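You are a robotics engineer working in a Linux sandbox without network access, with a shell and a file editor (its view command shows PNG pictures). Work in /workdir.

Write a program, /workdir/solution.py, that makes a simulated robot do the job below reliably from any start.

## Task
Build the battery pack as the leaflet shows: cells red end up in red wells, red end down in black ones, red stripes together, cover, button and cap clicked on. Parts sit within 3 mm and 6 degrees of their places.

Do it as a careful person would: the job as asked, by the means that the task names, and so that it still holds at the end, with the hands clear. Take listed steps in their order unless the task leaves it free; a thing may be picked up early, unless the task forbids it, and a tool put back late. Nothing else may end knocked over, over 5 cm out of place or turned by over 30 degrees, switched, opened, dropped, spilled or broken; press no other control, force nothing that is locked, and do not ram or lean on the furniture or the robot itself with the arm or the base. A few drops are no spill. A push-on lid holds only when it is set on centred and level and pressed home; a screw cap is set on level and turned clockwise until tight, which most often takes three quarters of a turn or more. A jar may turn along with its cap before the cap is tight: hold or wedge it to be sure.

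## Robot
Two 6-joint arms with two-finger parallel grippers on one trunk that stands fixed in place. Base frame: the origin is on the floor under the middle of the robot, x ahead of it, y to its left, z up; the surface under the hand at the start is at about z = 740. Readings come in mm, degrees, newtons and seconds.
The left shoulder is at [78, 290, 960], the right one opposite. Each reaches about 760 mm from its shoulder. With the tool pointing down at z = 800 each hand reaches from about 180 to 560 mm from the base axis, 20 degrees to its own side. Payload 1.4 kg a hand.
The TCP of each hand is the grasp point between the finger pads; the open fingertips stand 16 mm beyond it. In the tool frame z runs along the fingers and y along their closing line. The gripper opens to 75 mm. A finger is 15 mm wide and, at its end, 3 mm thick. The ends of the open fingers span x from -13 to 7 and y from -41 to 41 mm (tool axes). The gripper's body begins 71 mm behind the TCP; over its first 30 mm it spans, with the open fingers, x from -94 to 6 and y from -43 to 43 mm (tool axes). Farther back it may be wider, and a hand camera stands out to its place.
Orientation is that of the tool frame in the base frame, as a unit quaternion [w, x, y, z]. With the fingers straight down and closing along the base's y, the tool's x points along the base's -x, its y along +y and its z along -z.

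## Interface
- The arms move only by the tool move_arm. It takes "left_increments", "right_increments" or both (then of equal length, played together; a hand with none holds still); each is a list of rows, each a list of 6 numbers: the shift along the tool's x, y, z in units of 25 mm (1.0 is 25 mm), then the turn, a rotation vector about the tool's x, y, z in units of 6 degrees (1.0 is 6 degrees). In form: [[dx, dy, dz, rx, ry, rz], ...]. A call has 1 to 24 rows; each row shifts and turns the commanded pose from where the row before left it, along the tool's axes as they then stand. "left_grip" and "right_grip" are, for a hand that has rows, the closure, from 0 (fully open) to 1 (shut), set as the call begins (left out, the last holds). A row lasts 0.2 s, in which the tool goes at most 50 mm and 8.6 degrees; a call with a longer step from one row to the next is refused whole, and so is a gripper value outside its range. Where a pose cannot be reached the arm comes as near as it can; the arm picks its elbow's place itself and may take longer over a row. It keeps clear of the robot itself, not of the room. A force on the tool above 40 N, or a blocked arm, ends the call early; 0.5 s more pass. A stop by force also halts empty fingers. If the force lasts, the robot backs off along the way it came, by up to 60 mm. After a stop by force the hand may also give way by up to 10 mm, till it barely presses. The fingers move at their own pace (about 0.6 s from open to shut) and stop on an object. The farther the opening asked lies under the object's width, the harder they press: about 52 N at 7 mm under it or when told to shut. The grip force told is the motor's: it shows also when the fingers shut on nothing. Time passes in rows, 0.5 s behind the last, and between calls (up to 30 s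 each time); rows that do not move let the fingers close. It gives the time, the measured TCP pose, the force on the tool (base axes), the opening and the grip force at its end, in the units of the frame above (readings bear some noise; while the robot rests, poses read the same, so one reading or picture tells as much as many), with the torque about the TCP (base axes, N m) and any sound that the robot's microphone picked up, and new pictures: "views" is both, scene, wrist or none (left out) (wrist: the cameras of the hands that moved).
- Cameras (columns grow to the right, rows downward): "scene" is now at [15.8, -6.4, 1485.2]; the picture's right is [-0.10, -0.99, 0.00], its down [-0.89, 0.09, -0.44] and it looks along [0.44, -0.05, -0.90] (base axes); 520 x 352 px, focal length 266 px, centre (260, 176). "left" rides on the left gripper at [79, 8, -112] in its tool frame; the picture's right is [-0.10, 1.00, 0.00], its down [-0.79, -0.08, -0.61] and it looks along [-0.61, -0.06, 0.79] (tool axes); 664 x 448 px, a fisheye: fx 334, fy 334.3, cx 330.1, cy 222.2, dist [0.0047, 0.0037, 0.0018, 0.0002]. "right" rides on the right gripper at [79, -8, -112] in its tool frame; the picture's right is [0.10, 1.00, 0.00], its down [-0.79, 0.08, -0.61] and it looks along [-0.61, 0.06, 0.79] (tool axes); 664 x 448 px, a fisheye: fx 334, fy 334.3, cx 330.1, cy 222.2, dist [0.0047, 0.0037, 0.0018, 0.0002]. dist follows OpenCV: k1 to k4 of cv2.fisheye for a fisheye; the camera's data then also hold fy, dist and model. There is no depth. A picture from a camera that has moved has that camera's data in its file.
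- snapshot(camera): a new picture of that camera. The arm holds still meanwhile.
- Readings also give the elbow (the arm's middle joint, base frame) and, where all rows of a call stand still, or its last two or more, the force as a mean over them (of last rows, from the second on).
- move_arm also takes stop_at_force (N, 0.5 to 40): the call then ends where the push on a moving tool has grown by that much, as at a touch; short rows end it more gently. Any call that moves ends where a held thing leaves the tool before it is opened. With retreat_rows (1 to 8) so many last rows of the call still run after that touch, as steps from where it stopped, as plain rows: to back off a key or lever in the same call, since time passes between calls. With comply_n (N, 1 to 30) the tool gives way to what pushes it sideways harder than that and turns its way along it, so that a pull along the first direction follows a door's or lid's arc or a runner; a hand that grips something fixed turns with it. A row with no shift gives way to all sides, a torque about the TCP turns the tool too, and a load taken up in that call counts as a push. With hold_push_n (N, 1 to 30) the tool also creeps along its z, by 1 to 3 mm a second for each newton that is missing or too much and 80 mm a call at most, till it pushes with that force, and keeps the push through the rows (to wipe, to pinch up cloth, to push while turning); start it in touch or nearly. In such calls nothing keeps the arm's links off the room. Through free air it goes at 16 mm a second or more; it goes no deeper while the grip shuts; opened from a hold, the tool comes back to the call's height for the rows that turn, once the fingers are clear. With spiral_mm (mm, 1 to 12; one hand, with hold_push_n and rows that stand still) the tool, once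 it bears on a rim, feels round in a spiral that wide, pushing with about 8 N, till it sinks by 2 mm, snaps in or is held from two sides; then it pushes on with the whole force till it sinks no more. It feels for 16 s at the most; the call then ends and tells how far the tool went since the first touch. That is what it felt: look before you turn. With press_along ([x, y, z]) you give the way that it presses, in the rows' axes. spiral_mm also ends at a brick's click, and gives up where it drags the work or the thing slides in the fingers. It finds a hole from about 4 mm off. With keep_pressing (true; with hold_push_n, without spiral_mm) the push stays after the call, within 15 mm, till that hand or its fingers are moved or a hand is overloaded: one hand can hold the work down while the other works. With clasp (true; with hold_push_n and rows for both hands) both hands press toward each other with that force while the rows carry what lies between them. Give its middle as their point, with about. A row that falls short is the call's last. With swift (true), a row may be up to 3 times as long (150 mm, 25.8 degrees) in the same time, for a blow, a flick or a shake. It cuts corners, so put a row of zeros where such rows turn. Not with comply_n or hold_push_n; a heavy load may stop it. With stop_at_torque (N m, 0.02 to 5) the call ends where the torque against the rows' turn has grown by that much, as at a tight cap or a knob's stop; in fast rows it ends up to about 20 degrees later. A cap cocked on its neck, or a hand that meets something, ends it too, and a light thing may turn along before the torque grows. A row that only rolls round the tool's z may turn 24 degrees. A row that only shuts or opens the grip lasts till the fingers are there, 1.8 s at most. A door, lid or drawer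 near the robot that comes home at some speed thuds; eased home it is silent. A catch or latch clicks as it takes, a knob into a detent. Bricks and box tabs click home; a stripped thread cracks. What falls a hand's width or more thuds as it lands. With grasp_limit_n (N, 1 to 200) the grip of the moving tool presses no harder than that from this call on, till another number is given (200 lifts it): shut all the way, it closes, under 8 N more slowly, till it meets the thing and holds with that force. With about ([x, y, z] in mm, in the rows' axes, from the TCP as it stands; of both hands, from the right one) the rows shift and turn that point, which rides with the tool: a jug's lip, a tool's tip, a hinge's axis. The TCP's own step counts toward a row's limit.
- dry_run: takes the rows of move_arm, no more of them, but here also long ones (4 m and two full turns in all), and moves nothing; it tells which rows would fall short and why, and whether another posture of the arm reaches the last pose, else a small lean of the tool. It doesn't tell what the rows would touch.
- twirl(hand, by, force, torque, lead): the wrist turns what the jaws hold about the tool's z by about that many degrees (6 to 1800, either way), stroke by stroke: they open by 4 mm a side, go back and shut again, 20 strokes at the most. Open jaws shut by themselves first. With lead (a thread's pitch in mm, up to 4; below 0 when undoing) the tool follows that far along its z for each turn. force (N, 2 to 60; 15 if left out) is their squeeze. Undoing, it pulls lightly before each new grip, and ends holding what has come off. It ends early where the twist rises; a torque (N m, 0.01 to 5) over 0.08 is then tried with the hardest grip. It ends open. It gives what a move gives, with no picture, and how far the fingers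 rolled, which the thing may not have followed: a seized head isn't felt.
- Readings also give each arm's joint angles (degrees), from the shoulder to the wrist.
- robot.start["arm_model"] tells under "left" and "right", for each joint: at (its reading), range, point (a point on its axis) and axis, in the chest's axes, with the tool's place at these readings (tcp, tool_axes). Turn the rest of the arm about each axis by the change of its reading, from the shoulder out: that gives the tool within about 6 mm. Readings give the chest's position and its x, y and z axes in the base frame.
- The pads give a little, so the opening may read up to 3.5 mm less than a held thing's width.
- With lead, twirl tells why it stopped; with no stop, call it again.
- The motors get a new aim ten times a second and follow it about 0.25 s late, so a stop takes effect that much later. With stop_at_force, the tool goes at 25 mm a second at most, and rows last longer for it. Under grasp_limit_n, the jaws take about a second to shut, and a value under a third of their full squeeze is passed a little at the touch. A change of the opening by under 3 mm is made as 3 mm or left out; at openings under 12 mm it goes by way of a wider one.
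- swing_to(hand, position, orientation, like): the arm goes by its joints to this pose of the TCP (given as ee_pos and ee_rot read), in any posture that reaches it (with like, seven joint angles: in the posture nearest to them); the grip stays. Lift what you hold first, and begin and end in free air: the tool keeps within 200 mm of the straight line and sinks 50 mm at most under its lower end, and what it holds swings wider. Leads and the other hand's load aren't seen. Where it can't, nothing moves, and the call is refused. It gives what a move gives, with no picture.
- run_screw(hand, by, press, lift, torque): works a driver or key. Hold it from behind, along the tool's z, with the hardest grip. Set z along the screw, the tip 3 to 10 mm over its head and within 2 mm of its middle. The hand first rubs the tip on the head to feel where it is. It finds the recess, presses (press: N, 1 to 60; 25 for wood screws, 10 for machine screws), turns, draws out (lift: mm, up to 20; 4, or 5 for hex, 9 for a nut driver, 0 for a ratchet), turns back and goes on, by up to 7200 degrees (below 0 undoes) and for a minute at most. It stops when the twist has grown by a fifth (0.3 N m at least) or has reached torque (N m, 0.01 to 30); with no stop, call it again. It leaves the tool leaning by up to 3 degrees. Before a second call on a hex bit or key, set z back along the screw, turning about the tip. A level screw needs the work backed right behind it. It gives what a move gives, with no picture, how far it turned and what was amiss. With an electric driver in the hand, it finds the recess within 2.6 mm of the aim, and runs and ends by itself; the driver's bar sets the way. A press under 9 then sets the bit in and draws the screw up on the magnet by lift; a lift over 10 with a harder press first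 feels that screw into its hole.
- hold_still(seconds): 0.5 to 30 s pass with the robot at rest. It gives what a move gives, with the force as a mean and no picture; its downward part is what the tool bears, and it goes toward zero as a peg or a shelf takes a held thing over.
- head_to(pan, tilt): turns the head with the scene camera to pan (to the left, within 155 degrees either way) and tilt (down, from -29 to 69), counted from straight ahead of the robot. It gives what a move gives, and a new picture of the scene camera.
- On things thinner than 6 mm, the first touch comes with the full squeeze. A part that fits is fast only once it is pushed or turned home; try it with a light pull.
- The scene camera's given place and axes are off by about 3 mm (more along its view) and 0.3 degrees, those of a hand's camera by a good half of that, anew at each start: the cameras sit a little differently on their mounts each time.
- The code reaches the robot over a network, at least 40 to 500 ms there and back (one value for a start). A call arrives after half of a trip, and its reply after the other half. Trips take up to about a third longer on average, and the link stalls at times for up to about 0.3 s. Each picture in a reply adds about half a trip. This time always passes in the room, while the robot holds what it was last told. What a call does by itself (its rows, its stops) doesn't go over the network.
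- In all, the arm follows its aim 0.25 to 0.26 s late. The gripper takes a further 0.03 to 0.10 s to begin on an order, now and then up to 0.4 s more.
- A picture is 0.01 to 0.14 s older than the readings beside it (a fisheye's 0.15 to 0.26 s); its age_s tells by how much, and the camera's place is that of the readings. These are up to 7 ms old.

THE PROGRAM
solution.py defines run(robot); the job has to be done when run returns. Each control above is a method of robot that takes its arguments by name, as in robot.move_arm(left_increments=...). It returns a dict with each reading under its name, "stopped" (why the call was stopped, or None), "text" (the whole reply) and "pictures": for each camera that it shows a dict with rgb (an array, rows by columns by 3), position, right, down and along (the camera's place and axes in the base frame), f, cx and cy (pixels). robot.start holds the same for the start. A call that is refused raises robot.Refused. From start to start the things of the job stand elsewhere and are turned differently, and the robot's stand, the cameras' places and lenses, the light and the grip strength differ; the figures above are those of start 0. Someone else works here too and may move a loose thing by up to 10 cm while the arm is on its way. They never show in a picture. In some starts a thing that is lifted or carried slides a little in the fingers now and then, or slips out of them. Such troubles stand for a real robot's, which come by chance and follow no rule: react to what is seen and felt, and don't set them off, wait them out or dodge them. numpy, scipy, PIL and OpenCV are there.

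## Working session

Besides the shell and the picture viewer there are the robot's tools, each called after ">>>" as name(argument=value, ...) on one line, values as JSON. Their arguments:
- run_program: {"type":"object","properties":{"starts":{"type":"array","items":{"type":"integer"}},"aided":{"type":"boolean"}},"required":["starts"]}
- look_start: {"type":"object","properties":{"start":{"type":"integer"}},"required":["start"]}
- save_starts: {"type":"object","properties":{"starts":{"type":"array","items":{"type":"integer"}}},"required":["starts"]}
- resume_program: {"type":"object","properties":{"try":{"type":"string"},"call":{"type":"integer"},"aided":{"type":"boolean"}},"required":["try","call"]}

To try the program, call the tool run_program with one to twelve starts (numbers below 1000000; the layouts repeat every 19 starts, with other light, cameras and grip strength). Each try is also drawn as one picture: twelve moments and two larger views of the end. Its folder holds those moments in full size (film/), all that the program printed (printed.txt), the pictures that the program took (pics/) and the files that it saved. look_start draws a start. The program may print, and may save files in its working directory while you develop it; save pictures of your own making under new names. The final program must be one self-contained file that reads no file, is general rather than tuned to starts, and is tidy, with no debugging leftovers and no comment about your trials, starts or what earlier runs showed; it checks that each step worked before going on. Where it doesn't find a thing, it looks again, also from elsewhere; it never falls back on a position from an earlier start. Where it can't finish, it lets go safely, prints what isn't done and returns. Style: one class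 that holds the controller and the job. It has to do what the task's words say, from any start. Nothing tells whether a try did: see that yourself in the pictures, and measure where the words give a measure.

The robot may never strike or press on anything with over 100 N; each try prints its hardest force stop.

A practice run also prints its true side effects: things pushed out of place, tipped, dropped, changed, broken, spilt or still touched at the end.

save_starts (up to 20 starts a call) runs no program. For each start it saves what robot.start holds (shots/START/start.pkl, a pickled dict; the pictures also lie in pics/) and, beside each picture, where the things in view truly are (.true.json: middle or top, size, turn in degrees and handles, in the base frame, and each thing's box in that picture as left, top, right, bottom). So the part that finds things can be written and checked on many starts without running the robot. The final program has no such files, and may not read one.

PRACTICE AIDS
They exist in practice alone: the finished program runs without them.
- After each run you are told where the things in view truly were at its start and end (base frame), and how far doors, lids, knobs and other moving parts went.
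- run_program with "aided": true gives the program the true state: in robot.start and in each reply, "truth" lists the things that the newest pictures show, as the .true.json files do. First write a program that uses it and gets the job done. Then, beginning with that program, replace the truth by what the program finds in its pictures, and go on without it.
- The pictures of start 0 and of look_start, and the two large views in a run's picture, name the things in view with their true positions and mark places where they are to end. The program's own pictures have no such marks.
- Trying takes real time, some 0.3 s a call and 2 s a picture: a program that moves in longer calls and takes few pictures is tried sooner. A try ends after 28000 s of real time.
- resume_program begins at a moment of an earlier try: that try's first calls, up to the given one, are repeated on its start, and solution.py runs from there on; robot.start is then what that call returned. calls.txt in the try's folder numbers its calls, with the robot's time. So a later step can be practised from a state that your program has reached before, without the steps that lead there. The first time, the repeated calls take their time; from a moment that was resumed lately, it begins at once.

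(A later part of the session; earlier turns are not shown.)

```bash
cd /workdir && cat src/a_geom.py src/b_solid.py src/d_vision.py
```

```text
"""Builds the battery pack of the leaflet with two arms and their hand cameras.

Every part is a small solid model. Pictures are matched to these models by their edges, which gives the
true pose of the hand, of the part to take, of the part in the fingers and of the pack built so far.
Lengths are in mm, angles in degrees, poses are 4 x 4 matrices in the base frame.
"""
from types import SimpleNamespace as Record

import cv2
import numpy as np
from scipy.spatial.transform import Rotation

# ---------------------------------------------------------------- poses

UP = np.array([0.0, 0.0, 1.0])


def pose(position=(0, 0, 0), rotation=np.eye(3)):
    T = np.eye(4)
    T[:3, :3], T[:3, 3] = rotation, position
    return T


def shift(x=0.0, y=0.0, z=0.0):
    return pose((x, y, z))


def turn(axis, angle):
    i, j = {"x": (1, 2), "y": (2, 0), "z": (0, 1)}[axis]
    T = np.eye(4)
    T[i, i] = T[j, j] = np.cos(np.radians(angle))
    T[j, i] = np.sin(np.radians(angle))
    T[i, j] = -T[j, i]
    return T


def inv(T):
    return pose(-T[:3, :3].T @ T[:3, 3], T[:3, :3].T)


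def apply(T, points):
    return np.asarray(points, float) @ T[:3, :3].T + T[:3, 3]


def unit(v):
    return v / (np.linalg.norm(v, axis=-1, keepdims=True) + 1e-12)


def angle_between(a, b):
    return float(np.degrees(np.arccos(np.clip(unit(a) @ unit(b), -1, 1))))


def heading(v):
    return float(np.degrees(np.arctan2(v[1], v[0])))


def moved(T, twist):
    """T shifted by twist[:3] and turned about its own origin by twist[3:], both in base axes."""
    return pose(T[:3, 3] + twist[:3], Rotation.from_rotvec(np.radians(twist[3:])).as_matrix() @ T[:3, :3])


def twist_between(A, B):
    """The twist that takes pose A to pose B."""
    return np.r_[B[:3, 3] - A[:3, 3], np.degrees(Rotation.from_matrix(B[:3, :3] @ A[:3, :3].T).as_rotvec())]


def spread(*sigmas):
    return np.diag(np.square(np.array(sigmas, float)))


# ---------------------------------------------------------------- solid models

def rect(length, width, radius=0.0, at=(0, 0)):
    """A rectangle's outline, anticlockwise, with rounded corners if a radius is given."""
    angles = np.radians([0, 22.5, 45, 67.5, 90] if radius else [0])
    return np.array([(at[0] + sx * (length / 2 - radius) + radius * np.cos(a + k * np.pi / 2),
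                      at[1] + sy * (width / 2 - radius) + radius * np.sin(a + k * np.pi / 2))
                     for k, (sx, sy) in enumerate([(1, 1), (-1, 1), (-1, -1), (1, -1)]) for a in angles])


def disc(diameter, at=(0, 0), sides=20):
    angles = np.arange(sides) * 2 * np.pi / sides
    return np.c_[np.cos(angles), np.sin(angles)] * diameter / (1 + np.cos(np.pi / sides)) + at


def loft(low, high, colour, holes=(), shiny=False):
    """The convex solid between two outlines of equally many points, less its convex holes."""
    n, corners = len(low), np.vstack([low, high])
    middle = corners.mean(0)
    low_next, high_next = np.roll(low, -1, 0), np.roll(high, -1, 0)
    normals = np.vstack([np.cross(high_next - low, high - low_next),
                         np.cross(low - middle, low_next - middle).sum(0),
                         np.cross(high - middle, high_next - middle).sum(0)])
    on_face = np.vstack([low, low[0], high[0]])
    normals = unit(normals) * np.sign(((on_face - middle) * normals).sum(1))[:, None]
    side = np.arange(n)
    return Record(normals=normals, offsets=(corners @ normals.T).max(0), corners=corners, middle=middle,
                  radius=np.linalg.norm(corners - middle, axis=1).max(), colour=np.array(colour, float),
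                  holes=holes, shiny=shiny,
                  starts=np.vstack([low, high, low]), ends=np.vstack([low_next, high_next, high]),
                  faces=np.c_[np.r_[side, side, side], np.r_[[n] * n, [n + 1] * n, (side - 1) % n]])


def prism(outline, z0, z1, colour, holes=(), shiny=False, frame=np.eye(4)):
    low, high = (apply(frame, np.c_[outline, np.full(len(outline), z)]) for z in (z0, z1))
    return loft(low, high, colour, holes, shiny)


def patch(outline, z, colour, shiny=False, frame=np.eye(4)):
    """A mark painted on a face."""
    mark = prism(outline, z - 0.05, z + 0.05, colour, shiny=shiny, frame=frame)
    top = slice(len(outline), 2 * len(outline))
    mark.starts, mark.ends, mark.faces = mark.starts[top], mark.ends[top], mark.faces[top]
    return mark


def side_patches(outline, half_width, colour):
    """The same mark on both long sides; the outline is given in x and z."""
    return [patch(outline * [1, s], half_width, colour, frame=turn("x", 90 * s)) for s in (1, -1)]


def model(solids, step=2.0, **facts):
    """A rigid thing made of solids, with points strung along all their edges."""
    columns = []
    for solid in solids:
        for piece in (solid, *solid.holes):
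            along = piece.ends - piece.starts
            counts = np.ceil(np.linalg.norm(along, axis=1) / step - 0.377).astype(int)
            edge = np.repeat(np.arange(len(counts)), counts)
            share = np.concatenate([(np.arange(n) + 0.5) / max(n, 1) for n in counts])
            columns.append((piece.starts[edge] + along[edge] * share[:, None], unit(along)[edge],
                            piece.normals[piece.faces[edge]], np.full(len(edge), piece is not solid)))
    points, tangents, normals, hollow = (np.concatenate(c) for c in zip(*columns))
    corners = np.vstack([s.corners for s in solids])
    low, high = corners.min(0), corners.max(0)
    return Record(solids=solids, points=points, tangents=tangents, normals=normals, hollow=hollow,
                  corners=corners, low=low, high=high, middle=(low + high) / 2,
                  radius=np.linalg.norm(high - low) / 2, **facts)


def near_ray(origin, rays, middle, radius):
    way = middle - origin
    reach = way @ way - radius ** 2
    return np.flatnonzero(rays @ way > np.sqrt(reach)) if reach > 0 else np.arange(len(rays))


def crossing(solid, origin, rays):
    """Where rays enter and leave a convex solid, and by which faces."""
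    slope = rays @ solid.normals.T
    slope[slope == 0] = 1e-12
    t = (solid.offsets - solid.normals @ origin) / slope
    entering, leaving = np.where(slope < 0, t, -np.inf), np.where(slope > 0, t, np.inf)
    face_in, face_out, rows = entering.argmax(1), leaving.argmin(1), np.arange(len(rays))
    return entering[rows, face_in], leaving[rows, face_out], face_in, face_out


def cast(things, origin, rays, favoured=0):
    """What the rays meet first: its distance, index among the things, shaded colour and shine.

    The first so many things are favoured: they show even where they sink a little into the others.
    """
    n = len(rays)
    hit = Record(depth=np.full(n, np.inf), thing=np.full(n, -1), colour=np.full((n, 3), 90.0),
                 shiny=np.zeros(n, bool))
    for index, thing in enumerate(things):
        near = near_ray(origin, rays, apply(thing.pose, thing.model.middle), thing.model.radius)
        if not len(near):
            continue
        start, local = apply(inv(thing.pose), origin), rays[near] @ thing.pose[:3, :3]
        slack = 4.0 * (index >= favoured) * (hit.thing >= 0) * (hit.thing < favoured)
        for solid in thing.model.solids:
            k = near_ray(start, local, solid.middle, solid.radius)
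            if not len(k):
                continue
            t, end, face, _ = crossing(solid, start, local[k])
            keep = (t < end) & (t > 0) & (t < hit.depth[near[k]])
            k, t, end = k[keep], t[keep], end[keep]
            normal, colour = solid.normals[face[keep]], np.tile(solid.colour, (len(k), 1))
            for hole in solid.holes:
                h = near_ray(start, local[k], hole.middle, hole.radius)
                t0, t1, _, face = crossing(hole, start, local[k[h]])
                inside = (t0 <= t[h] + 0.5) & (t[h] < t1) & (t0 < t1)
                h = h[inside]
                t[h], normal[h], colour[h] = t1[inside], -hole.normals[face[inside]], hole.colour
            keep = (t < end) & (t < hit.depth[near[k]] - slack[near[k]])
            k = near[k[keep]]
            light = 0.6 + 0.4 * np.clip(normal[keep] @ thing.pose[2, :3], -0.3, 1)
            hit.depth[k], hit.thing[k], hit.shiny[k] = t[keep], index, solid.shiny
            hit.colour[k] = colour[keep] * light[:, None]
    return hit


# ---------------------------------------------------------------- pictures

def make_view(picture, camera_pose=None):
    """A picture with its lens and camera pose; x of that pose is right, y down, z ahead."""
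    given = Rotation.from_matrix(np.array([picture["right"], picture["down"], picture["along"]]).T)
    given = pose(picture["position"], given.as_matrix())
    fisheye = picture.get("model") == "fisheye"
    return Record(rgb=np.asarray(picture["rgb"], np.uint8), given=given,
                  pose=given if camera_pose is None else camera_pose, gain=np.ones(3, np.float32),
                  focal=np.array([picture["f"], picture.get("fy", picture["f"])]),
                  centre=np.array([picture["cx"], picture["cy"]]) - PIXEL_OFFSET[fisheye],
                  dist=np.array(picture["dist"]) if fisheye else None, blockers=[])


PIXEL_OFFSET = {True: 0.0, False: 0.5}


def lens_factor(view, theta):
    k, t2 = view.dist, theta * theta
    return 1 + t2 * (k[0] + t2 * (k[1] + t2 * (k[2] + t2 * k[3])))


def project(view, points):
    p = (points - view.pose[:3, 3]) @ view.pose[:3, :3]
    if view.dist is None:
        scale = 1 / np.maximum(p[..., 2], 1.0)
    else:
        r = np.hypot(p[..., 0], p[..., 1]) + 1e-9
        theta = np.arctan2(r, p[..., 2])
        scale = theta * lens_factor(view, np.minimum(theta, 1.5)) / r
    return p[..., :2] * scale[..., None] * view.focal + view.centre


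def rays_through(view, pixels):
    p = (pixels - view.centre) / view.focal
    if view.dist is None:
        return unit(np.c_[p, np.ones(len(p))]) @ view.pose[:3, :3].T
    theta = r = np.hypot(p[:, 0], p[:, 1]) + 1e-9
    for _ in range(4):
        theta = r / lens_factor(view, theta)
    return np.c_[p * (np.sin(theta) / r)[:, None], np.cos(theta)] @ view.pose[:3, :3].T


def in_picture(view, pixels, border=3):
    height, width = view.rgb.shape[:2]
    inside = ((pixels > border) & (pixels < [width - 1 - border, height - 1 - border])).all(-1)
    return inside & (np.linalg.norm(pixels - view.centre, axis=-1) < 1.06 * view.focal[0]
                     if view.dist is not None else True)


def sample(image, pixels):
    """The image's values at pixels given as an array of two axes."""
    pixels = pixels.astype(np.float32)
    return cv2.remap(image, pixels[..., 0], pixels[..., 1], cv2.INTER_LINEAR, borderMode=cv2.BORDER_REPLICATE)


def smoothed(view, sigma):
    return cv2.GaussianBlur(view.rgb.astype(np.float32), (0, 0), sigma) * view.gain


def expected_edges(view, targets, others, most=900):
    """The edges of the targets that this view should show, with the change of colour across each."""
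    eye, parts = view.pose[:3, 3], []
    for index, thing in enumerate(targets):
        m = thing.model
        facing = np.einsum("nij,nj->ni", m.normals, unit(apply(inv(thing.pose), eye) - m.points)) > 0
        sharp = (m.normals[:, 0] * m.normals[:, 1]).sum(1) < 0.7
        k = np.flatnonzero((facing[:, 0] != facing[:, 1]) & (sharp | ~m.hollow) | sharp & (facing[:, 0] | m.hollow))
        parts.append((apply(thing.pose, m.points[k]), m.tangents[k] @ thing.pose[:3, :3].T, np.full(len(k), index), k))
    points, tangents, owner, number = (np.concatenate(c) for c in zip(*parts))
    pixels = project(view, points)
    along = project(view, points + 0.1 * tangents) - pixels
    along_share = np.linalg.norm(along, axis=1) * np.linalg.norm(points - eye, axis=1) / (0.1 * view.focal[0])
    k = np.flatnonzero(in_picture(view, pixels) & (along_share > 0.2))
    if len(k) > 3 * most:
        k = np.sort(np.random.default_rng(0).choice(k, 3 * most, replace=False))
    points, pixels, owner, number, across = points[k], pixels[k], owner[k], number[k], unit(along[k])[:, ::-1] * [1, -1]
    things = [*targets, *others, *view.blockers]
    offsets = np.array([-1.5, -0.1, 0.1, 1.5])[:, None, None]
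    hit = cast(things, eye, rays_through(view, (pixels + offsets * across).reshape(-1, 2)), len(targets))
    depth, met, colour = hit.depth.reshape(4, -1), hit.thing.reshape(4, -1), hit.colour.reshape(4, -1, 3)
    gap = depth - np.linalg.norm(points - eye, axis=1)
    own = ((met[1:3] == owner) & (abs(gap[1:3]) < 1.0 + depth[1:3].clip(0, 2000) / 250)).any(0)
    free = ((met == owner) | (gap > -4)).all(0)
    change, shiny = colour[3] - colour[0], hit.shiny.reshape(4, -1)[[0, 3]].any(0)
    contrast = np.linalg.norm(change, axis=1) / (np.linalg.norm(colour[3] + colour[0], axis=1) / 2 + 60)
    is_edge = np.linalg.norm(colour[2] - colour[1], axis=1) > 0.4 * np.linalg.norm(change, axis=1)
    k = np.flatnonzero(own & free & is_edge & (contrast > 0.09))
    return Record(points=points[k], pixels=pixels[k], across=across[k], change=unit(change[k]), shiny=shiny[k],
                  contrast=contrast[k], owner=owner[k], number=number[k], view=view)


def edge_motion(edges, pivot):
    """How the edges' pixels move with a twist of their things about the pivot."""
    view, arm = edges.view, edges.points - pivot
    by_shift = np.stack([project(view, edges.points + 0.01 * e) - edges.pixels for e in np.eye(3)], -1) / 0.01
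    return np.concatenate([by_shift, np.radians(np.cross(arm[:, None], by_shift))], -1)


def edge_strength(edges, slope, brightness):
    """How well colour slopes, one row for each edge point, agree with the expected change."""
    size = np.linalg.norm(slope, axis=-1)
    agreed = np.maximum(np.einsum("nkc,nc->nk", slope, edges.change), 0.25 * size)
    return np.where(edges.shiny[:, None], size, agreed) / (brightness + 60)


def edge_candidates(edges, reach):
    """The three likeliest places of each edge point along its normal: offsets and weights."""
    steps = np.arange(-reach - 1, reach + 1.1, 0.5)
    image, along = smoothed(edges.view, 0.6), edges.across[:, None, ::-1] * [1, -1]
    line = edges.pixels[:, None] + steps[:, None] * edges.across[:, None]
    profile = sum(sample(image, line + s * along) for s in (-1, 0, 1)) / 3
    slope = (profile[:, 3:] - profile[:, :-3]) / 1.5
    score = edge_strength(edges, slope, np.linalg.norm(profile[:, 3:] + profile[:, :-3], axis=-1) / 2)
    raw = np.linalg.norm(slope, axis=-1)
    raw = np.where(edges.shiny[:, None], raw, np.maximum(np.einsum("nkc,nc->nk", slope, edges.change), 0.25 * raw))
    before, here, after = raw[:, :-2], raw[:, 1:-1], raw[:, 2:]
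    peak = np.where((here > before) & (here >= after), score[:, 1:-1], 0)
    fine = 0.25 * (before - after) / np.minimum(before - 2 * here + after, -1e-6)
    best = np.argsort(-peak, 1)[:, :3]
    offset = np.take_along_axis(steps[2:-3] + 0.25 + fine, best, 1)
    strength = np.take_along_axis(peak, best, 1)
    usual = 0.012 + 0.06 * np.minimum(edges.contrast, 1)[:, None]
    return offset, strength ** 2 / (strength ** 2 + usual ** 2)


def rough_twist(all_edges, motions, centre, cov, rounds=4, count=700):
    """The twist, drawn from the given spread, that lays most edges on slopes of their pictures."""
    rng, root = np.random.default_rng(0), np.linalg.cholesky(cov + 1e-9 * np.eye(6))
    best, width = np.zeros(6), 1.0
    wobble = np.sqrt(np.mean(np.concatenate([((m @ root) ** 2).sum((1, 2)) for m in motions])))
    for _ in range(rounds):
        draws = best + width * rng.standard_normal((count, 6)) * (np.arange(count) > 0)[:, None]
        score = -0.01 * (draws ** 2).sum(1) * sum(min(len(m), 250) for m in motions) / 6
        sigma = float(np.clip(wobble * width / 6, 1.0, 4.0))
        for edges, motion in zip(all_edges, motions):
            k = np.unique(np.linspace(0, len(motion) - 1, 250).astype(int))
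            image = smoothed(edges.view, sigma)
            at = edges.pixels[k, None] + np.einsum("nij,kj->nki", motion[k], centre + draws @ root.T)
            a, b = (sample(image, at + s * sigma * edges.across[k, None]) for s in (-1, 1))
            strength = edge_strength(Record(change=edges.change[k], shiny=edges.shiny[k]), b - a,
                                     np.linalg.norm(a + b, axis=-1) / 2)
            score += (strength / (strength + 0.04 + 0.25 * edges.contrast[k, None])).sum(0)
        best, width = draws[score.argmax()], width * 0.45
    return centre + root @ best


def fit_twist(find_edges, start, cov, sign=1, search=False, reaches=(5, 3)):
    """Refines a pose by edges. find_edges(pose) lists the edges expected in each view at that pose.

    sign is 1 for the pose of a thing and -1 for that of the camera. The result tells the pose, what the
    edges alone know of it (information), its covariance and the share of edge points that were met.
    """
    T, prior = start, np.linalg.inv(cov)
    fit = Record(pose=T, information=np.zeros((6, 6)), cov=cov, support=0.0, count=0)
    for reach in ((None,) if search else ()) + tuple(reaches):
        all_edges = [e for e in find_edges(T) if len(e.points) > 2]
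        if not all_edges:
            return fit
        motions = [sign * edge_motion(e, T[:3, 3]) for e in all_edges]
        home = twist_between(T, start)
        if reach is None:
            T = moved(T, rough_twist(all_edges, motions, home, cov))
            continue
        J = np.concatenate([np.einsum("nij,ni->nj", m, e.across) for e, m in zip(all_edges, motions)])
        offset, weight = (np.concatenate(c) for c in zip(*[edge_candidates(e, reach) for e in all_edges]))
        trust = np.concatenate([np.full(len(m), min(1, 60 / len(m)) / 0.5 ** 2) for m in motions])
        step = np.zeros(6)
        for sigma in np.geomspace(reach / 1.6, 0.7, 8):
            share = weight * np.exp(-0.5 * ((offset - (J @ step)[:, None]) / sigma) ** 2)
            total = share.sum(1)
            share = share / (total + 0.05)[:, None] * weight * trust[:, None]
            information = (J * share.sum(1)[:, None]).T @ J
            step = np.linalg.solve(information + prior, J.T @ (share * offset).sum(1) + prior @ home)
        T = moved(T, step)
        met = (weight * (abs(offset - (J @ step)[:, None]) < 1.2)).max(1)
        fit = Record(pose=T, information=information, cov=np.linalg.inv(information + prior),
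                     support=float(met.mean()), count=len(met), met=met, edges=all_edges)
    return fit


def fit_thing(thing, views, others, cov, search=False, reaches=(5, 3)):
    """The pose of a thing from views whose cameras are known; it turns about its middle."""
    centre = pose(thing.model.middle)

    def find_edges(T):
        return [expected_edges(v, [Record(model=thing.model, pose=T @ inv(centre))], others) for v in views]

    fit = fit_twist(find_edges, thing.pose @ centre, cov, 1, search, reaches)
    fit.pose = fit.pose @ inv(centre)
    return fit


def fit_camera(view, marks, others, cov, search=False, reaches=(5, 3)):
    """The pose of a camera from things whose poses are known. What blocks its view rides with it."""
    def find_edges(T):
        trial = Record(**vars(view))
        trial.pose = T
        trial.blockers = [Record(model=b.model, pose=T @ inv(view.pose) @ b.pose) for b in view.blockers]
        return [expected_edges(trial, marks, others)]

    return fit_twist(find_edges, view.pose, cov, -1, search, reaches)
```

```bash
cd /workdir && cat kin.py em.py dims.py && cat dims.json
```

```text
import numpy as np
from scipy.spatial.transform import Rotation as Rot
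LIM=np.array([[-148,173],[-88,118],[2,175],[-88,88],[2,178],[-118,118]],float)
def rot(ax,a):
    c,s=np.cos(np.radians(a)),np.sin(np.radians(a))
    return np.array({'x':[[1,0,0],[0,c,-s],[0,s,c]],'y':[[c,0,s],[0,1,0],[-s,0,c]],'z':[[c,-s,0],[s,c,0],[0,0,1]]}[ax],float)
def fk(h,q,P=(60,300,960,20,264,245,60,74,166,44),frames=False):
    s=1 if h=='left' else -1
    F=[]
    p=np.array([P[0],s*P[1],P[2]],float);F.append((p,np.array([0,0,-s*1.])))
    R=rot('z',-s*q[0]);p=p+R@[P[3],0,0];F.append((p,R[:,1]))
    R=R@rot('y',q[1]);p=p+R@[0,0,P[4]];F.append((p,R[:,1]))
    R=R@rot('y',q[2]);p=p+R@[-P[6],0,P[5]];F.append((p,R[:,1]))
    R=R@rot('y',q[3]);p=p+R@[0,0,P[7]];F.append((p,-s*R[:,0]))
    R=R@rot('x',-s*(q[4]-90));F.append((p,-s*R[:,2]))
    R=R@rot('z',-s*q[5]);p=p+R@[P[9],0,P[8]]
    return (p,R,F) if frames else (p,R)
def ik(h,p,R):
    s=1 if h=='left' else -1
    w=np.asarray(p)-R@[44,0,166]-[60,s*300,960]
    a=np.degrees(np.arctan2(w[1],w[0]));M=rot('z',-a)@R
    t=np.degrees(np.arctan2(M[0,2],M[2,2]))%360;b=-np.degrees(np.arcsin(np.clip(M[1,2],-1,1)));c=np.degrees(np.arctan2(M[1,0],M[1,1]))
    r=np.hypot(w[0],w[1])-20-74*np.sin(np.radians(t));z=w[2]-74*np.cos(np.radians(t))
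    L=np.hypot(245,60);k=(r*r+z*z-264**2-L*L)/(2*264*L)
    if abs(k)>1: return None
    e=np.arccos(k);q2=np.degrees(np.arctan2(r,z)-np.arctan2(L*np.sin(e),264+L*k));q3=np.degrees(e+np.arctan2(60,245))
    return np.array([-s*a,q2,q3,t-q2-q3,90-s*b,-s*c])
def margin(h,p,R):
    q=ik(h,p,R)
    if q is None: return -99
    return min(np.minimum(q-LIM[:,0],LIM[:,1]-q).min(),q[2]-25)
import pickle,numpy as np,sys
from kin import *
from scipy.optimize import least_squares
np.set_printoptions(suppress=True,linewidth=200,precision=2)
def torq(h,q):
    p,R,F=fk(h,q,frames=True)
    ms=[(1,(F[1][0]+F[2][0])/2,1.3),(2,(F[2][0]+F[3][0])/2,1.0),(3,(F[3][0]+F[4][0])/2,.45),(4,F[4][0]+R[:,2]*25,.35),(5,p+R@[-35,0,-90],.7)]
    return np.array([sum(np.cross(c-F[j][0],[0,0,-9.81*m])@F[j][1] for k,c,m in ms if k>=j)/1000 for j in range(6)])
for run in ('004_start12','004_start5'):
    V=[v for v in pickle.load(open(run+'_V.pkl','rb')) if v['n']>80]
    for v in V:
        v['tau']=torq(v['h'],v['q']); p,R=fk(v['h'],v['q']); v['mp']=R.T@(v['ck']-p); v['mR']=R.T@v['Rk']
    for h in('left','right'): print(h,np.mean([v['mp'] for v in V if v['h']==h],0),Rot.from_matrix([v['mR'] for v in V if v['h']==h]).mean().as_rotvec(degrees=True))
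    def f(x,split=False):
        g=x[:4]; out=[]
        for v in V:
            y=x[4:28] if v['h']=='left' else x[28:]
            p,R=fk(v['h'],v['q']+y[:6]+y[6:12]*v['tau']+y[18:24]*np.tanh(v['tau']/.1))
            c=p+R@(v['mp']+y[12:15]);Rc=R@Rot.from_rotvec(y[15:18],degrees=True).as_matrix()@v['mR']
            G=rot('z',g[2]); o=np.array([400,0,752.]); ct=G@(v['c']-o)*(1+g[3]/100)+o+[g[0],g[1],0]
            out.append(np.r_[ct-c,Rot.from_matrix(G@v['R']@Rc.T).as_rotvec(degrees=True)])
        out=np.array(out)
        if split: return out
        s=np.r_[[3]*6,[1]*6,[2]*3,[.25]*3,[BL]*6]
        return np.r_[(out/[.7,.7,.7,.15,.15,.15]).ravel(),x[4:]/np.r_[s,s]]
    for BL in (1e-4,1):
        s=least_squares(f,np.zeros(52),loss='soft_l1'); x=s.x
        print(run,'gauge',x[:4]);print(x[4:28].reshape(4,6));print(x[28:].reshape(4,6));r=f(x,True);print('rms',r.std(0),'max',abs(r).max(0))
    print('tau range',np.min([v['tau'] for v in V],0),np.max([v['tau'] for v in V],0))
    V=pickle.load(open(run+'_V.pkl','rb'));g=x[:4];G=rot('z',g[2]); o=np.array([400,0,752.])
    for v in V: v['c']=G@(v['c']-o)*(1+g[3]/100)+o+[g[0],g[1],0]; v['R']=G@v['R']
    pickle.dump(V,open(run+'_W.pkl','wb'))
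    V=[v for v in pickle.load(open(run+'_V.pkl','rb')) if v['n']>80]
    for v,rr in zip(V,r): print(v['h'][0],v['n'],v['c'].round(),rr)
import numpy as np
for f in('a_geom','b_solid','d_vision'): exec(open(f'/workdir/src/{f}.py').read())
BOARD,TABLE,OAK=(215,195,150),(120,90,62),(190,135,80)
SLATE,BLACK,WHITE,RED,GREEN,PCB=(70,75,88),(48,48,50),(215,208,195),(205,65,55),(60,140,75),(45,130,65)
COPPER,YELLOW,ORANGE,STEEL,DARK,LABEL=(150,80,40),(205,165,35),(235,125,45),(150,150,150),(15,15,15),(200,175,115)
D={}
M={}
def part(**d):
    def w(f): D[f.__name__]=d; M[f.__name__]=f; return f
    return w
@part(L=800,W=292,bx=0,by=-36,nl=140,nw=76,nr=9,nh=6,pl=120,pw=56,rl=246,rw=94,rx=-240,ry=-76,rh=20,hd=19.5)
def bench(L,W,bx,by,nl,nw,nr,nh,pl,pw,rl,rw,rx,ry,rh,hd):
    holes=[prism(disc(hd,(rx+50*i,ry+27*j),12),0.5,rh+.01,(70,45,25)) for i in range(-2,3) for j in(-1,1)]
    return [prism(rect(L,W,0,(bx,by)),-12,0,BOARD),prism(rect(nl,nw,nr),0,nh,OAK,[prism(rect(pl,pw,3),0.2,nh+.01,DARK)]),prism(rect(rl,rw,0,(rx,ry)),0,rh,OAK,holes)]
@part(L=118,W=54,r=4,H=14,l=113.5,w=49.5,f=2.5,sx=-51,sl=12,sz=8,sh=10)
def tray(L,W,r,H,l,w,f,sx,sl,sz,sh):
    return [prism(rect(L,W,r),0,H,SLATE,[prism(rect(l,w,2),f,H+.01,SLATE)]),*side_patches(rect(sl,sh,0,(sx,sz)),W/2,RED)]
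@part(L=112,W=48,r=3,H=25,d=19.5,px=21.5,py=21.5,sl=15,sh=7,sz=19.5)
def cradle(L,W,r,H,d,px,py,sl,sh,sz):
    return [prism(rect(L,W,r),0,H,WHITE,[prism(disc(d,(px*i,py*j/2)),3,H+.01,(120,105,100)) for i in range(-2,3) for j in(-1,1)])]+[p for i in range(-2,3) for p in side_patches(rect(sl,sh,0,(px*i,sz)),W/2,BLACK if i%2 else RED)]
@part(L=112,W=48,r=3,H=12,d=8,px=21.5,py=21.5,rl=108,rw=44,rh=14.5,x1=-32,x2=53,y1=21,pd=5.5,ph=26,pin=30,sx=-48,sl=12,sz=6,sh=9,ex=-54,el=2.5,ew=42)
def carrier(L,W,r,H,d,px,py,rl,rw,rh,x1,x2,y1,pd,ph,pin,sx,sl,sz,sh,ex,el,ew):
    return [prism(rect(L,W,r),0,H,BLACK),prism(rect(rl,rw),H,rh,BLACK,[prism(rect(rl-3,rw-3),H-.1,rh+.01,BLACK)]),patch(rect(el,ew,0,(ex,0)),rh,RED)]+[patch(disc(d,(px*i,py*j/2),12),H,STEEL) for i in range(-2,3) for j in(-1,1)]+[prism(disc(pd,(x,y),8),H,ph,BLACK) for x in(x1,x2) for y in(-y1,y1)]+[prism(disc(3,a,6),ph,pin,BLACK) for a in((x1,-y1),(x2,y1))]+side_patches(rect(sl,sh,0,(sx,sz)),W/2,RED)
@part(L=112,W=49,H=1.6,bx=-11,by=0,bl=24,bw=24,bh=17.5,sx=-49,sl=10,sw=38,x1=-32,x2=53,y1=21,hd=5,ch=2.8,gl=20,gw=2.2,c1=-35,d1=4,c2=16,d2=8,c3=16,d3=-10,c4=32,d4=-9.5,c5=34,d5=9,c6=45,d6=0)
def pcb(L,W,H,bx,by,bl,bw,bh,sx,sl,sw,x1,x2,y1,hd,ch,gl,gw,c1,d1,c2,d2,c3,d3,c4,d4,c5,d5,c6,d6):
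    return [prism(rect(L,W),0,H,PCB,[prism(disc(hd,a,10),-.01,H+.01,DARK) for a in((x1,-y1),(x2,y1))]),prism(rect(bl,bw,0,(bx,by)),H,bh,BLACK),patch(rect(sl,sw,0,(sx,0)),H,(235,90,75))]+[patch(rect(gl,gw,0,(bx,y)),bh,LABEL) for y in(-9,-3,3,9)]+[prism(rect(a,b,0,(x,y)),H,ch,BLACK) for a,b,x,y in((6,12,c1,d1),(10,10,c2,d2),(8,6,c3,d3),(8,6,c4,d4),(12,4,c5,d5),(4,14,c6,d6))]
@part(L=37,W=36,H=1,tl=14,tw=2,th=13)
def wide(L,W,H,tl,tw,th): return [prism(rect(L,W),0,H,COPPER,shiny=True),prism(rect(tl,tw),H,th,COPPER,shiny=True)]
@part(L=16,W=36,H=1,tl=14,tw=2,th=13)
def narrow(L,W,H,tl,tw,th): return wide(L,W,H,tl,tw,th)
@part(L=118,W=54,H=85,r=4,tl=118,tw=54,wx=-11,wl=28,ww=28,ax=-17,al=77,ay=22,aw=5,ah=4,kx=43,kl=22,kw=30,kh=6,il=17,iw=25,sx=-50,sl=12,sz=42,sh=78,lx=8,ll=63,lz=41,lh=16)
def cover(L,W,H,r,tl,tw,wx,wl,ww,ax,al,ay,aw,ah,kx,kl,kw,kh,il,iw,sx,sl,sz,sh,lx,ll,lz,lh):
    return [prism(rect(L,W,r),0,H-2,SLATE,[prism(rect(L-4,W-4),-.01,H-1.99,DARK)]),prism(rect(tl,tw),H-2,H,SLATE,[prism(rect(wl,ww,0,(wx,0)),H-2.01,H+.01,DARK)])]+[prism(rect(al,aw,0,(ax,s*ay)),H,H+ah,BLACK) for s in(-1,1)]+[prism(rect(kl,kw,3,(kx,0)),H,H+kh,BLACK,[prism(rect(il,iw,1,(kx,0)),H-.1,H+kh+.01,BLACK)])]+side_patches(rect(sl,sh,0,(sx,sz)),W/2,RED)+side_patches(rect(ll,lh,0,(lx,lz)),W/2,LABEL)
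@part(L=32,W=36,H=12,r=3)
def cap(L,W,H,r): return [prism(rect(L,W,r),0,H,YELLOW)]
@part(L=15,W=24,H=16,r=2)
def button(L,W,H,r): return [prism(rect(L,W,r),0,H,ORANGE)]
@part(d=18,H=65,band=6,td=9)
def cell(d,H,band,td): return [prism(disc(d),0,H-band,GREEN),prism(disc(d),H-band,H,RED),patch(disc(td),H,STEEL,shiny=True),patch(disc(14),0,STEEL,shiny=True,frame=turn('x',180))]
import json,os
if os.path.exists('/workdir/dims.json'):
    for k,v in json.load(open('/workdir/dims.json')).items(): D[k].update({a:b for a,b in v.items() if a in D[k]})
def build(n,**k): return model(M[n](**{**D[n],**k}),6 if n=='bench' else 1.5)
def overlay(view,things,others=(),sc=3,box=None,size=None):
    e=expected_edges(view,things,others,most=3000)
    im=cv2.resize((255*(view.rgb[...,::-1]/255.)**.75).astype('u1'),None,fx=sc,fy=sc,interpolation=cv2.INTER_CUBIC)
    for p in e.pixels: cv2.circle(im,tuple(np.round(((p+.5)*sc-.5)*4).astype(int)),3,(255,0,255),-1,cv2.LINE_AA,2)
    if size:
        c=(project(view,apply(things[0].pose,things[0].model.middle))*sc).astype(int)
        im=cv2.getRectSubPix(im,size,(float(c[0]),float(c[1])))
    return im[::-1,::-1].copy() if view.dist is not None else im
def tile(ims,cols,out='/workdir/v/a.png'):
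    ims=list(ims)
    while len(ims)%cols: ims.append(ims[0]*0)
    cv2.imwrite(out,np.vstack([np.hstack(ims[i:i+cols]) for i in range(0,len(ims),cols)]))
{"bench": {"L": 799.313, "W": 289.398, "bx": -0.242, "by": -30.081, "nl": 140.491, "nw": 76.157, "nr": 10.648, "nh": 6.749, "pl": 122.049, "pw": 57.805, "rl": 235.892, "rw": 87.894, "rx": -240.081, "ry": -74.941, "rh": 17.775, "hd": 19.848}, "tray": {"L": 119.542, "W": 55.156, "r": 3.822, "H": 14.16, "l": 112.066, "w": 47.713, "f": 3.291, "sx": -49.752, "sl": 12.285, "sz": 9.593, "sh": 9.509}, "cradle": {"L": 112.445, "W": 48.153, "r": 3.959, "H": 24.335, "d": 18.242, "px": 21.539, "py": 21.575, "sl": 16.044, "sh": 8.486, "sz": 20.167}, "carrier": {"L": 111.863, "W": 47.46, "r": 3.295, "H": 10.701, "d": 8.536, "px": 21.491, "py": 21.465, "rl": 106.995, "rw": 42.249, "rh": 13.242, "x1": -32.333, "x2": 52.428, "y1": 20.932, "pd": 5.178, "ph": 24.713, "pin": 28.734, "sx": -45.989, "sl": 12.338, "sz": 5.595, "sh": 11.334, "ex": -55.408, "el": 2.036, "ew": 35.566}, "pcb": {"L": 111.688, "W": 48.847, "H": 0.913, "bx": -10.938, "by": -0.033, "bl": 25.324, "bw": 25.452, "bh": 17.163, "sx": -48.8, "sl": 10.199, "sw": 38.352, "x1": -31.858, "x2": 52.394, "y1": 20.861, "hd": 3.821, "ch": 1.316, "gl": 20.234, "gw": 1.786, "c1": -34.84, "d1": 4.0, "c2": 16.121, "d2": 8.014, "c3": 16.112, "d3": -9.945, "c4": 32.057, "d4": -8.944, "c5": 34.058, "d5": 9.027, "c6": 45.044, "d6": 0.059}, "wide": {"L": 37.725, "W": 36.87, "H": 0.446, "tl": 13.808, "tw": 0.897, "th": 12.192}, "narrow": {"L": 16.192, "W": 36.463, "H": 0.468, "tl": 13.662, "tw": 1.339, "th": 12.482}, "cover": {"L": 120.134, "W": 57.1, "H": 80.917, "r": 4.084, "tl": 120.037, "tw": 56.739, "wx": -11.173, "wl": 29.111, "ww": 28.922, "ax": -17.104, "al": 77.358, "ay": 22.966, "aw":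 5.766, "ah": 4.613, "kx": 42.4, "kl": 21.58, "kw": 30.884, "kh": 5.047, "il": 17.139, "iw": 24.692, "sx": -50.11, "sl": 12.286, "sz": 39.096, "sh": 78.367, "lx": 8.035, "ll": 62.089, "lz": 41.616, "lh": 15.271}, "cap": {"L": 34.171, "W": 33.941, "H": 12.657, "r": 3.303}, "button": {"L": 16.176, "W": 23.93, "H": 15.459, "r": 2.16}, "cell": {"d": 17.76, "H": 63.933, "band": 6.922, "td": 7.132}}
```

```bash
cd /workdir && cat solution.py explib.py meas.py m.py crop.py top.py st.py && ls shots/0 shots/0/pics start0/pics runs/005_start8 runs/005_start8/pics | head -100
```

```text
import numpy as np
from scipy.spatial.transform import Rotation as Rot
LIM=np.array([[-148,173],[-88,118],[2,175],[-88,88],[2,178],[-118,118]],float)
def rot(ax,a):
    c,s=np.cos(np.radians(a)),np.sin(np.radians(a))
    return np.array({'x':[[1,0,0],[0,c,-s],[0,s,c]],'y':[[c,0,s],[0,1,0],[-s,0,c]],'z':[[c,-s,0],[s,c,0],[0,0,1]]}[ax],float)
def fk(h,q,P=(60,300,960,20,264,245,60,74,166,44),frames=False):
    s=1 if h=='left' else -1
    F=[]
    p=np.array([P[0],s*P[1],P[2]],float);F.append((p,np.array([0,0,-s*1.])))
    R=rot('z',-s*q[0]);p=p+R@[P[3],0,0];F.append((p,R[:,1]))
    R=R@rot('y',q[1]);p=p+R@[0,0,P[4]];F.append((p,R[:,1]))
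    R=R@rot('y',q[2]);p=p+R@[-P[6],0,P[5]];F.append((p,R[:,1]))
    R=R@rot('y',q[3]);p=p+R@[0,0,P[7]];F.append((p,-s*R[:,0]))
    R=R@rot('x',-s*(q[4]-90));F.append((p,-s*R[:,2]))
    R=R@rot('z',-s*q[5]);p=p+R@[P[9],0,P[8]]
    return (p,R,F) if frames else (p,R)
def ik(h,p,R):
    s=1 if h=='left' else -1
    w=np.asarray(p)-R@[44,0,166]-[60,s*300,960]
    a=np.degrees(np.arctan2(w[1],w[0]));M=rot('z',-a)@R
    t=np.degrees(np.arctan2(M[0,2],M[2,2]))%360;b=-np.degrees(np.arcsin(np.clip(M[1,2],-1,1)));c=np.degrees(np.arctan2(M[1,0],M[1,1]))
    r=np.hypot(w[0],w[1])-20-74*np.sin(np.radians(t));z=w[2]-74*np.cos(np.radians(t))
    L=np.hypot(245,60);k=(r*r+z*z-264**2-L*L)/(2*264*L)
    if abs(k)>1: return None
    e=np.arccos(k);q2=np.degrees(np.arctan2(r,z)-np.arctan2(L*np.sin(e),264+L*k));q3=np.degrees(e+np.arctan2(60,245))
    return np.array([-s*a,q2,q3,t-q2-q3,90-s*b,-s*c])
def margin(h,p,R):
    q=ik(h,p,R)
    if q is None: return -99
    return min(np.minimum(q-LIM[:,0],LIM[:,1]-q).min(),q[2]-25)
import numpy as np, pickle
from scipy.spatial.transform import Rotation as Rot
def q2R(q): return Rot.from_quat([q[1],q[2],q[3],q[0]]).as_matrix()
def R2q(R):
    q=Rot.from_matrix(R).as_quat(); return [float(q[3]),float(q[0]),float(q[1]),float(q[2])]
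DOWN=np.diag([-1.,1,-1])
def Rz(a): return Rot.from_euler('z',a,degrees=True).as_matrix()
def Ry(a): return Rot.from_euler('y',a,degrees=True).as_matrix()
def Rx(a): return Rot.from_euler('x',a,degrees=True).as_matrix()
def tool(yaw=0,pitch=0,roll=0):
    "pitch>0: fingers lean to point ahead"
    return Rz(yaw)@Rx(roll)@Ry(-pitch)@DOWN
class X:
    def __init__(s,robot):
        s.r=robot; s.last=robot.start; s.log=[]
        s.cmd={h:s.pose(h) for h in('left','right')}
    def pose(s,h): return np.array(s.last[h+'_ee_pos'],float),q2R(s.last[h+'_ee_rot'])
    def rows(s,a,b,step=30,turn=7):
        p0,R0=a;p1,R1=b
        rv=Rot.from_matrix(R0.T@R1).as_rotvec()
        n=int(max(1,np.ceil(np.linalg.norm(p1-p0)/step),np.ceil(np.degrees(np.linalg.norm(rv))/turn)))
        out=[];R=R0
        for i in range(n):
            out.append([*(R.T@(p1-p0)/n/25),*(np.degrees(rv)/n/6)]); R=R@Rot.from_rotvec(rv/n).as_matrix()
        return [[float(v) for v in r] for r in out]
    def go(s,h,p,R,frm='meas',step=30,**k):
        p=np.array(p,float)
        rows=s.rows(s.pose(h) if frm=='meas' else s.cmd[h],(p,R),step)
        views=k.pop('views','none')
        while rows:
            c,rows=rows[:24],rows[24:]
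            s.last=s.r.move_arm(**{h+'_increments':c},views=views if not rows else 'none',**k)
        s.cmd[h]=(p,R)
        pm,Rm=s.pose(h)
        if 0: print(h,'t',s.last['clock'],'aim',p.round(1),'err',(pm-p).round(1),np.degrees(Rot.from_matrix(Rm@R.T).as_rotvec()).round(1),'F',s.last[h+'_ft_force'],'w',s.last[h+'_width'],s.last['stopped'])
        s.log.append(s.last)
        return s.last
    def snap(s,c):
        r=s.r.snapshot(camera=c); s.log.append(r); return r
    def save(s): pickle.dump(s.log,open('log.pkl','wb'))
def run(robot):
    x=X(robot)
    import builtins; builtins_print=print
    def go(h,p,R,**k): x.go(h,p,R,frm='cmd',**k)
    def both(): x.snap('left'); x.snap('right')
    go('left',[330,150,900],tool(0,0)); go('right',[330,-150,900],tool(0,0))
    for g in (0,.25,.5,.76,.9,1):
        x.last=robot.move_arm(left_increments=[[0]*6]*5,right_increments=[[0]*6]*5,left_grip=g,right_grip=g,views='wrist'); x.log.append(x.last)
    go('left',[330,150,900],tool(0,0),left_grip=0.5)
    go('right',[330,-20,880],tool(70,15),right_grip=0.0)
    for yaw in (-85,-45,0,45,85):
        go('left',[370,110,860],tool(yaw,0)); both()
    go('left',[370,110,860],tool(0,0),left_grip=1); both()
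    go('left',[370,200,950],tool(0,0),left_grip=0)
    go('right',[300,-250,950],tool(0,0))
    steps=[]
    for h,p,R in (('left',[400,90,860],tool(-60,0)),('right',[500,-100,900],tool(80,10))):
        go(h,p,R)
        for ax in range(3):
            for d in [1]*6+[-1]*10+[3,3,-3,3,-3,-3,10,-10]:
                e=np.zeros(3);e[ax]=d
                x.last=robot.move_arm(**{h+'_increments':[[*map(float,R.T@e/25),0,0,0]]}); x.cmd[h]=(x.cmd[h][0]+e,R)
                steps.append((h,x.cmd[h],{k:v for k,v in x.last.items() if k!='truth'}))
        go(h,[300,300 if h=='left' else -300,950],tool())
    pickle.dump(steps,open('steps.pkl','wb'))
    x.save()
import numpy as np, pickle
from scipy.spatial.transform import Rotation as Rot
def q2R(q): return Rot.from_quat([q[1],q[2],q[3],q[0]]).as_matrix()
def R2q(R):
    q=Rot.from_matrix(R).as_quat(); return [float(q[3]),float(q[0]),float(q[1]),float(q[2])]
DOWN=np.diag([-1.,1,-1])
def Rz(a): return Rot.from_euler('z',a,degrees=True).as_matrix()
def Ry(a): return Rot.from_euler('y',a,degrees=True).as_matrix()
def Rx(a): return Rot.from_euler('x',a,degrees=True).as_matrix()
def tool(yaw=0,pitch=0,roll=0):
    "pitch>0: fingers lean to point ahead"
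    return Rz(yaw)@Rx(roll)@Ry(-pitch)@DOWN
class X:
    def __init__(s,robot):
        s.r=robot; s.last=robot.start; s.log=[]
        s.cmd={h:s.pose(h) for h in('left','right')}
    def pose(s,h): return np.array(s.last[h+'_ee_pos'],float),q2R(s.last[h+'_ee_rot'])
    def rows(s,a,b,step=30,turn=7):
        p0,R0=a;p1,R1=b
        rv=Rot.from_matrix(R0.T@R1).as_rotvec()
        n=int(max(1,np.ceil(np.linalg.norm(p1-p0)/step),np.ceil(np.degrees(np.linalg.norm(rv))/turn)))
        out=[];R=R0
        for i in range(n):
            out.append([*(R.T@(p1-p0)/n/25),*(np.degrees(rv)/n/6)]); R=R@Rot.from_rotvec(rv/n).as_matrix()
        return [[float(v) for v in r] for r in out]
    def go(s,h,p,R,frm='meas',step=30,**k):
        p=np.array(p,float)
        rows=s.rows(s.pose(h) if frm=='meas' else s.cmd[h],(p,R),step)
        views=k.pop('views','none')
        while rows:
            c,rows=rows[:24],rows[24:]
            s.last=s.r.move_arm(**{h+'_increments':c},views=views if not rows else 'none',**k)
        s.cmd[h]=(p,R)
        pm,Rm=s.pose(h)
        print(h,'t',s.last['clock'],'aim',p.round(1),'err',(pm-p).round(1),np.degrees(Rot.from_matrix(Rm@R.T).as_rotvec()).round(1),'F',s.last[h+'_ft_force'],'w',s.last[h+'_width'],s.last['stopped'])
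        s.log.append(s.last)
        return s.last
    def snap(s,c):
        r=s.r.snapshot(camera=c); s.log.append(r); return r
    def save(s): pickle.dump(s.log,open('log.pkl','wb'))
from dims import *
import pickle
def at(x,y,z,yaw): return shift(x,y,z)@turn('z',yaw)
def T(n,p): return Record(name=n,model=build(n),pose=p)
table=Record(model=model([prism(rect(3000,3000),700,740,TABLE)],500),pose=np.eye(4))
fing=[loft(np.array([[-13,s*37.5,17],[7,s*37.5,17],[7,s*43,17],[-13,s*43,17.]]),np.array([[-85,s*36,-71],[9,s*36,-71],[9,s*68,-71],[-85,s*68,-71.]]),BLACK) for s in(-1,1)]+[prism(rect(104,136,0,(-44,0)),-130,-66,BLACK)]
fing=model(fing)
def scene(run):
    V=[]
    for v in pickle.load(open(run+'_W.pkl','rb')):
        if v['n']<80: continue
        w=make_view(v['p'],pose(v['c'],v['R'])); w.h=v['h'];w.q=v['q']
        w.blockers=[Record(model=fing,pose=w.pose@inv(w.given)@pose(v['tp'],v['tR']))]; V.append(w)
    if run.endswith('12'):
        S=[T('bench',at(382,89,752,-90)),T('tray',at(382,89,752,-90)),T('carrier',at(456,-51,752,51)),T('pcb',at(271,-71,761,-90)),T('wide',at(324,25,752,175)),T('wide',at(344,-234,752,-5)),T('narrow',at(377,-289,752,156)),
           T('cover',at(451,-222,752,-90)),T('cap',at(268,-322,740,-55)),T('button',at(284,-210,752,-90))]+[T('cell',at(x,y,752,0)) for x,y in((284,234),(394,278),(284,334),(385,330),(433,393))]
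    else:
        S=[T('bench',at(482,39,752,-90)),T('tray',at(482,39,752,-90)),T('cradle',at(552,181,752,119)),T('carrier',at(486,-125,752,23)),T('pcb',at(371,-121,761,-90)),T('wide',at(333,-236,752,-88)),T('wide',at(331,-294,752,-52)),T('narrow',at(337,-352,752,-115))]+[T('cell',at(x,y,752,0)) for x,y in((384,184),(470,231),(335,274),(438,284),(438,334))]
    return V,S
def near(V,t,n,others=()):
    c=apply(t.pose,t.model.middle)
    sc=[len(expected_edges(v,[t],others).points)/np.linalg.norm(v.pose[:3,3]-c)**2 if in_picture(v,project(v,c),20) else 0 for v in V]
    return [V[i] for i in np.argsort(sc)[::-1][:n] if sc[i]>0]
if __name__=='__main__':
    import time
    V,S=scene('004_start12'); ims=[]
    for t in S[1:11]:
        if t is S[5]: continue
        o=[s for s in S if s is not t]+[table]; vs=near(V,t,5,o); t0=time.time()
        f=fit_thing(t,vs,o,spread(4,4,.3,.1,.1,15 if t.name in('cap','button') else 1),True); print(t.name,twist_between(t.pose,f.pose).round(1),round(f.support,2),round(time.time()-t0,2)); t.pose=f.pose
        ims+=[overlay(v,[t],o,2 if t.model.radius>50 else 3.5,size=(480,380)) for v in vs[:2 if t.name in('carrier','cover','pcb') else 1]]
    tile(ims,4)
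import sys,cv2,numpy as np
# usage: m.py out cols scale files...
out,cols,sc=sys.argv[1],int(sys.argv[2]),float(sys.argv[3])
ims=[]
for f in sys.argv[4:]:
    i=cv2.imread(f)
    if 'left' in f or 'right' in f: i=i[::-1,::-1]
    i=cv2.resize(i,(int(664*sc),int(448*sc)),interpolation=cv2.INTER_CUBIC if sc>1 else cv2.INTER_AREA)
    cv2.putText(i,f.split('/')[-1],(5,15),0,.5,(0,255,255)); ims.append(i)
while len(ims)%cols: ims.append(ims[0]*0)
cv2.imwrite(out,np.vstack([np.hstack(ims[i:i+cols]) for i in range(0,len(ims),cols)]))
import sys,cv2,numpy as np
# usage: crop.py out cols scale x0 y0 x1 y1 files...
out,cols,sc=sys.argv[1],int(sys.argv[2]),float(sys.argv[3]); x0,y0,x1,y1=map(int,sys.argv[4:8])
ims=[]
for k,f in enumerate(sys.argv[8:]):
    i=cv2.imread(f)
    if 'left' in f or 'right' in f: i=i[::-1,::-1]
    i=i[y0:y1,x0:x1]; i=(255*(i/255.)**.7).astype('u1')
    i=cv2.resize(i,None,fx=sc,fy=sc,interpolation=cv2.INTER_CUBIC if sc>1 else cv2.INTER_AREA)
    cv2.putText(i,f.split('/')[-1][:-4],(5,15),0,.5,(0,255,255)); ims.append(i)
while len(ims)%cols: ims.append(ims[0]*0)
cv2.imwrite(out,np.vstack([np.hstack(ims[i:i+cols]) for i in range(0,len(ims),cols)]))
import pickle,numpy as np,cv2,sys
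def top(p,z=752,x0=150,x1=750,y0=-550,y1=650,s=1.5):
    X,Y=np.meshgrid(np.arange(x1,x0,-1/s),np.arange(y1,y0,-1/s),indexing='ij')
    P=np.stack([X,Y,np.full_like(X,z)],-1)-p['position']
    u=P@p['right']/(P@p['along'])*p['f']+p['cx']-.5;v=P@p['down']/(P@p['along'])*p['f']+p['cy']-.5
    im=cv2.remap(p['rgb'],u.astype('f4'),v.astype('f4'),cv2.INTER_CUBIC)[...,::-1].copy()
    for x in range(200,750,100): cv2.line(im,(0,int((x1-x)*s)),(1800,int((x1-x)*s)),(255,255,0),1); cv2.putText(im,str(x),(0,int((x1-x)*s)),0,.5,(0,255,255))
    for y in range(-500,650,100): cv2.line(im,(int((y1-y)*s),0),(int((y1-y)*s),900),(255,255,0),1); cv2.putText(im,str(y),(int((y1-y)*s),15),0,.5,(0,255,255))
    return im
if __name__=='__main__':
    cv2.imwrite('v/a.png',np.hstack([top(pickle.load(open(f'shots/{s}/start.pkl','rb'))['pictures']['scene'],y0=-500,y1=150,x0=200,x1=700,s=1.1) for s in sys.argv[1:]]))
import pickle,numpy as np
from kin import *
np.set_printoptions(suppress=True,precision=2,linewidth=200)
S=pickle.load(open('runs/005_start8/steps.pkl','rb'))
for k in (0,48,72,96):
    p0=S[k][1][0]
    for h,(p,R),r in S[k:k+24:1]:
        q=np.delete(r[h+'_joint angles'],2)
        print(h[0],(p-p0).round(),np.array(r[h+'_ee_pos'])-p,(q-ik(h,p,R)).round(1),r[h+'_ft_force']) if k in(0,96) else None
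runs/005_start8:
calls.txt
film
film.png
log.pkl
pics
printed.txt
solution.py
steps.pkl

runs/005_start8/pics:
000_left.json
000_left.png
000_right.json
000_right.png
000_scene.json
000_scene.png
003_left.json
003_left.png
003_right.json
003_right.png
005_left.json
005_left.png
005_right.json
005_right.png
006_left.json
006_left.png
006_right.json
006_right.png
007_left.json
007_left.png
007_right.json
007_right.png
009_left.json
009_left.png
009_right.json
009_right.png
010_left.json
010_left.png
010_right.json
010_right.png
015_left.json
015_left.png
016_right.json
016_right.png
019_left.json
019_left.png
020_right.json
020_right.png
022_left.json
022_left.png
023_right.json
023_right.png
026_left.json
026_left.png
027_right.json
027_right.png
029_left.json
029_left.png
030_right.json
030_right.png
032_left.json
032_left.png
033_right.json
033_right.png

shots/0:
pics
start.pkl

shots/0/pics:
000_left.json
000_left.png
000_left.true.json
000_right.json
000_right.png
000_right.true.json
000_scene.json
000_scene.png
000_scene.true.json

start0/pics:
000_left.json
000_left.png
000_right.json
000_right.png
000_scene.json
000_scene.png
```

View /workdir/start0/pics/000_scene.png

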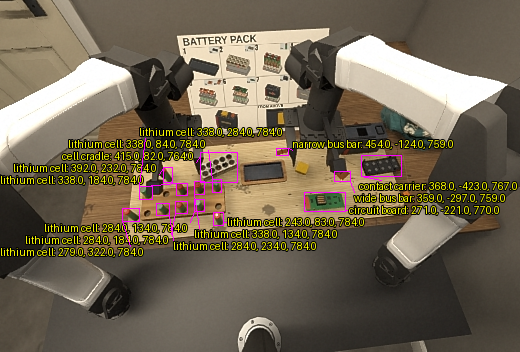

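View /workdir/start0/pics/000_left.png

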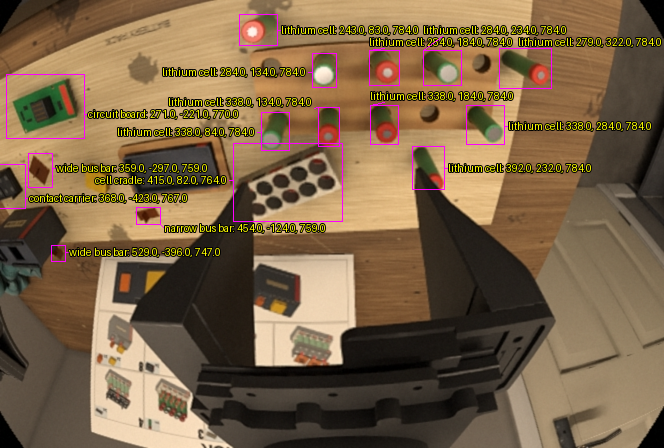

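```bash
cd /workdir && P=runs/005_start8/pics; python - <<'E'
import cv2,numpy as np
P='runs/005_start8/pics/'
ims=[]
for f in ['003_left','006_left','007_left','010_left','003_right','010_right']:
    i=cv2.imread(P+f+'.png'); i=(255*(i/255.)**.5).astype('u1'); ims.append(i)
cv2.imwrite('v/a.png',np.vstack([np.hstack(ims[i:i+2]) for i in (0,2,4)]))
E
cat runs/005_start8/calls.txt | head -20; cat runs/005_start8/pics/003_left.json
```

```text
1 1.4 s move_arm
2 4.0 s move_arm
3 5.6 s move_arm
4 7.5 s move_arm
5 9.4 s move_arm
6 11.3 s move_arm
7 13.2 s move_arm
8 15.2 s move_arm
9 16.5 s move_arm
10 19.3 s move_arm
11 21.3 s move_arm
12 21.4 s snapshot
13 21.6 s snapshot
14 23.4 s move_arm
15 23.5 s snapshot
16 23.6 s snapshot
17 25.7 s move_arm
18 25.8 s snapshot
19 25.9 s snapshot
20 28.0 s move_arm
{"position": [250.3, 158.2, 1015.0], "right": [0.0995, 0.995, 0.0007], "down": [0.783, -0.0787, 0.6171], "along": [0.6141, -0.0608, -0.7869], "f": 334.0, "cx": 330.1, "cy": 222.2, "fy": 334.3, "dist": [0.0047, 0.0037, 0.0018, 0.0002], "model": "fisheye", "age_s": 0.203}
```

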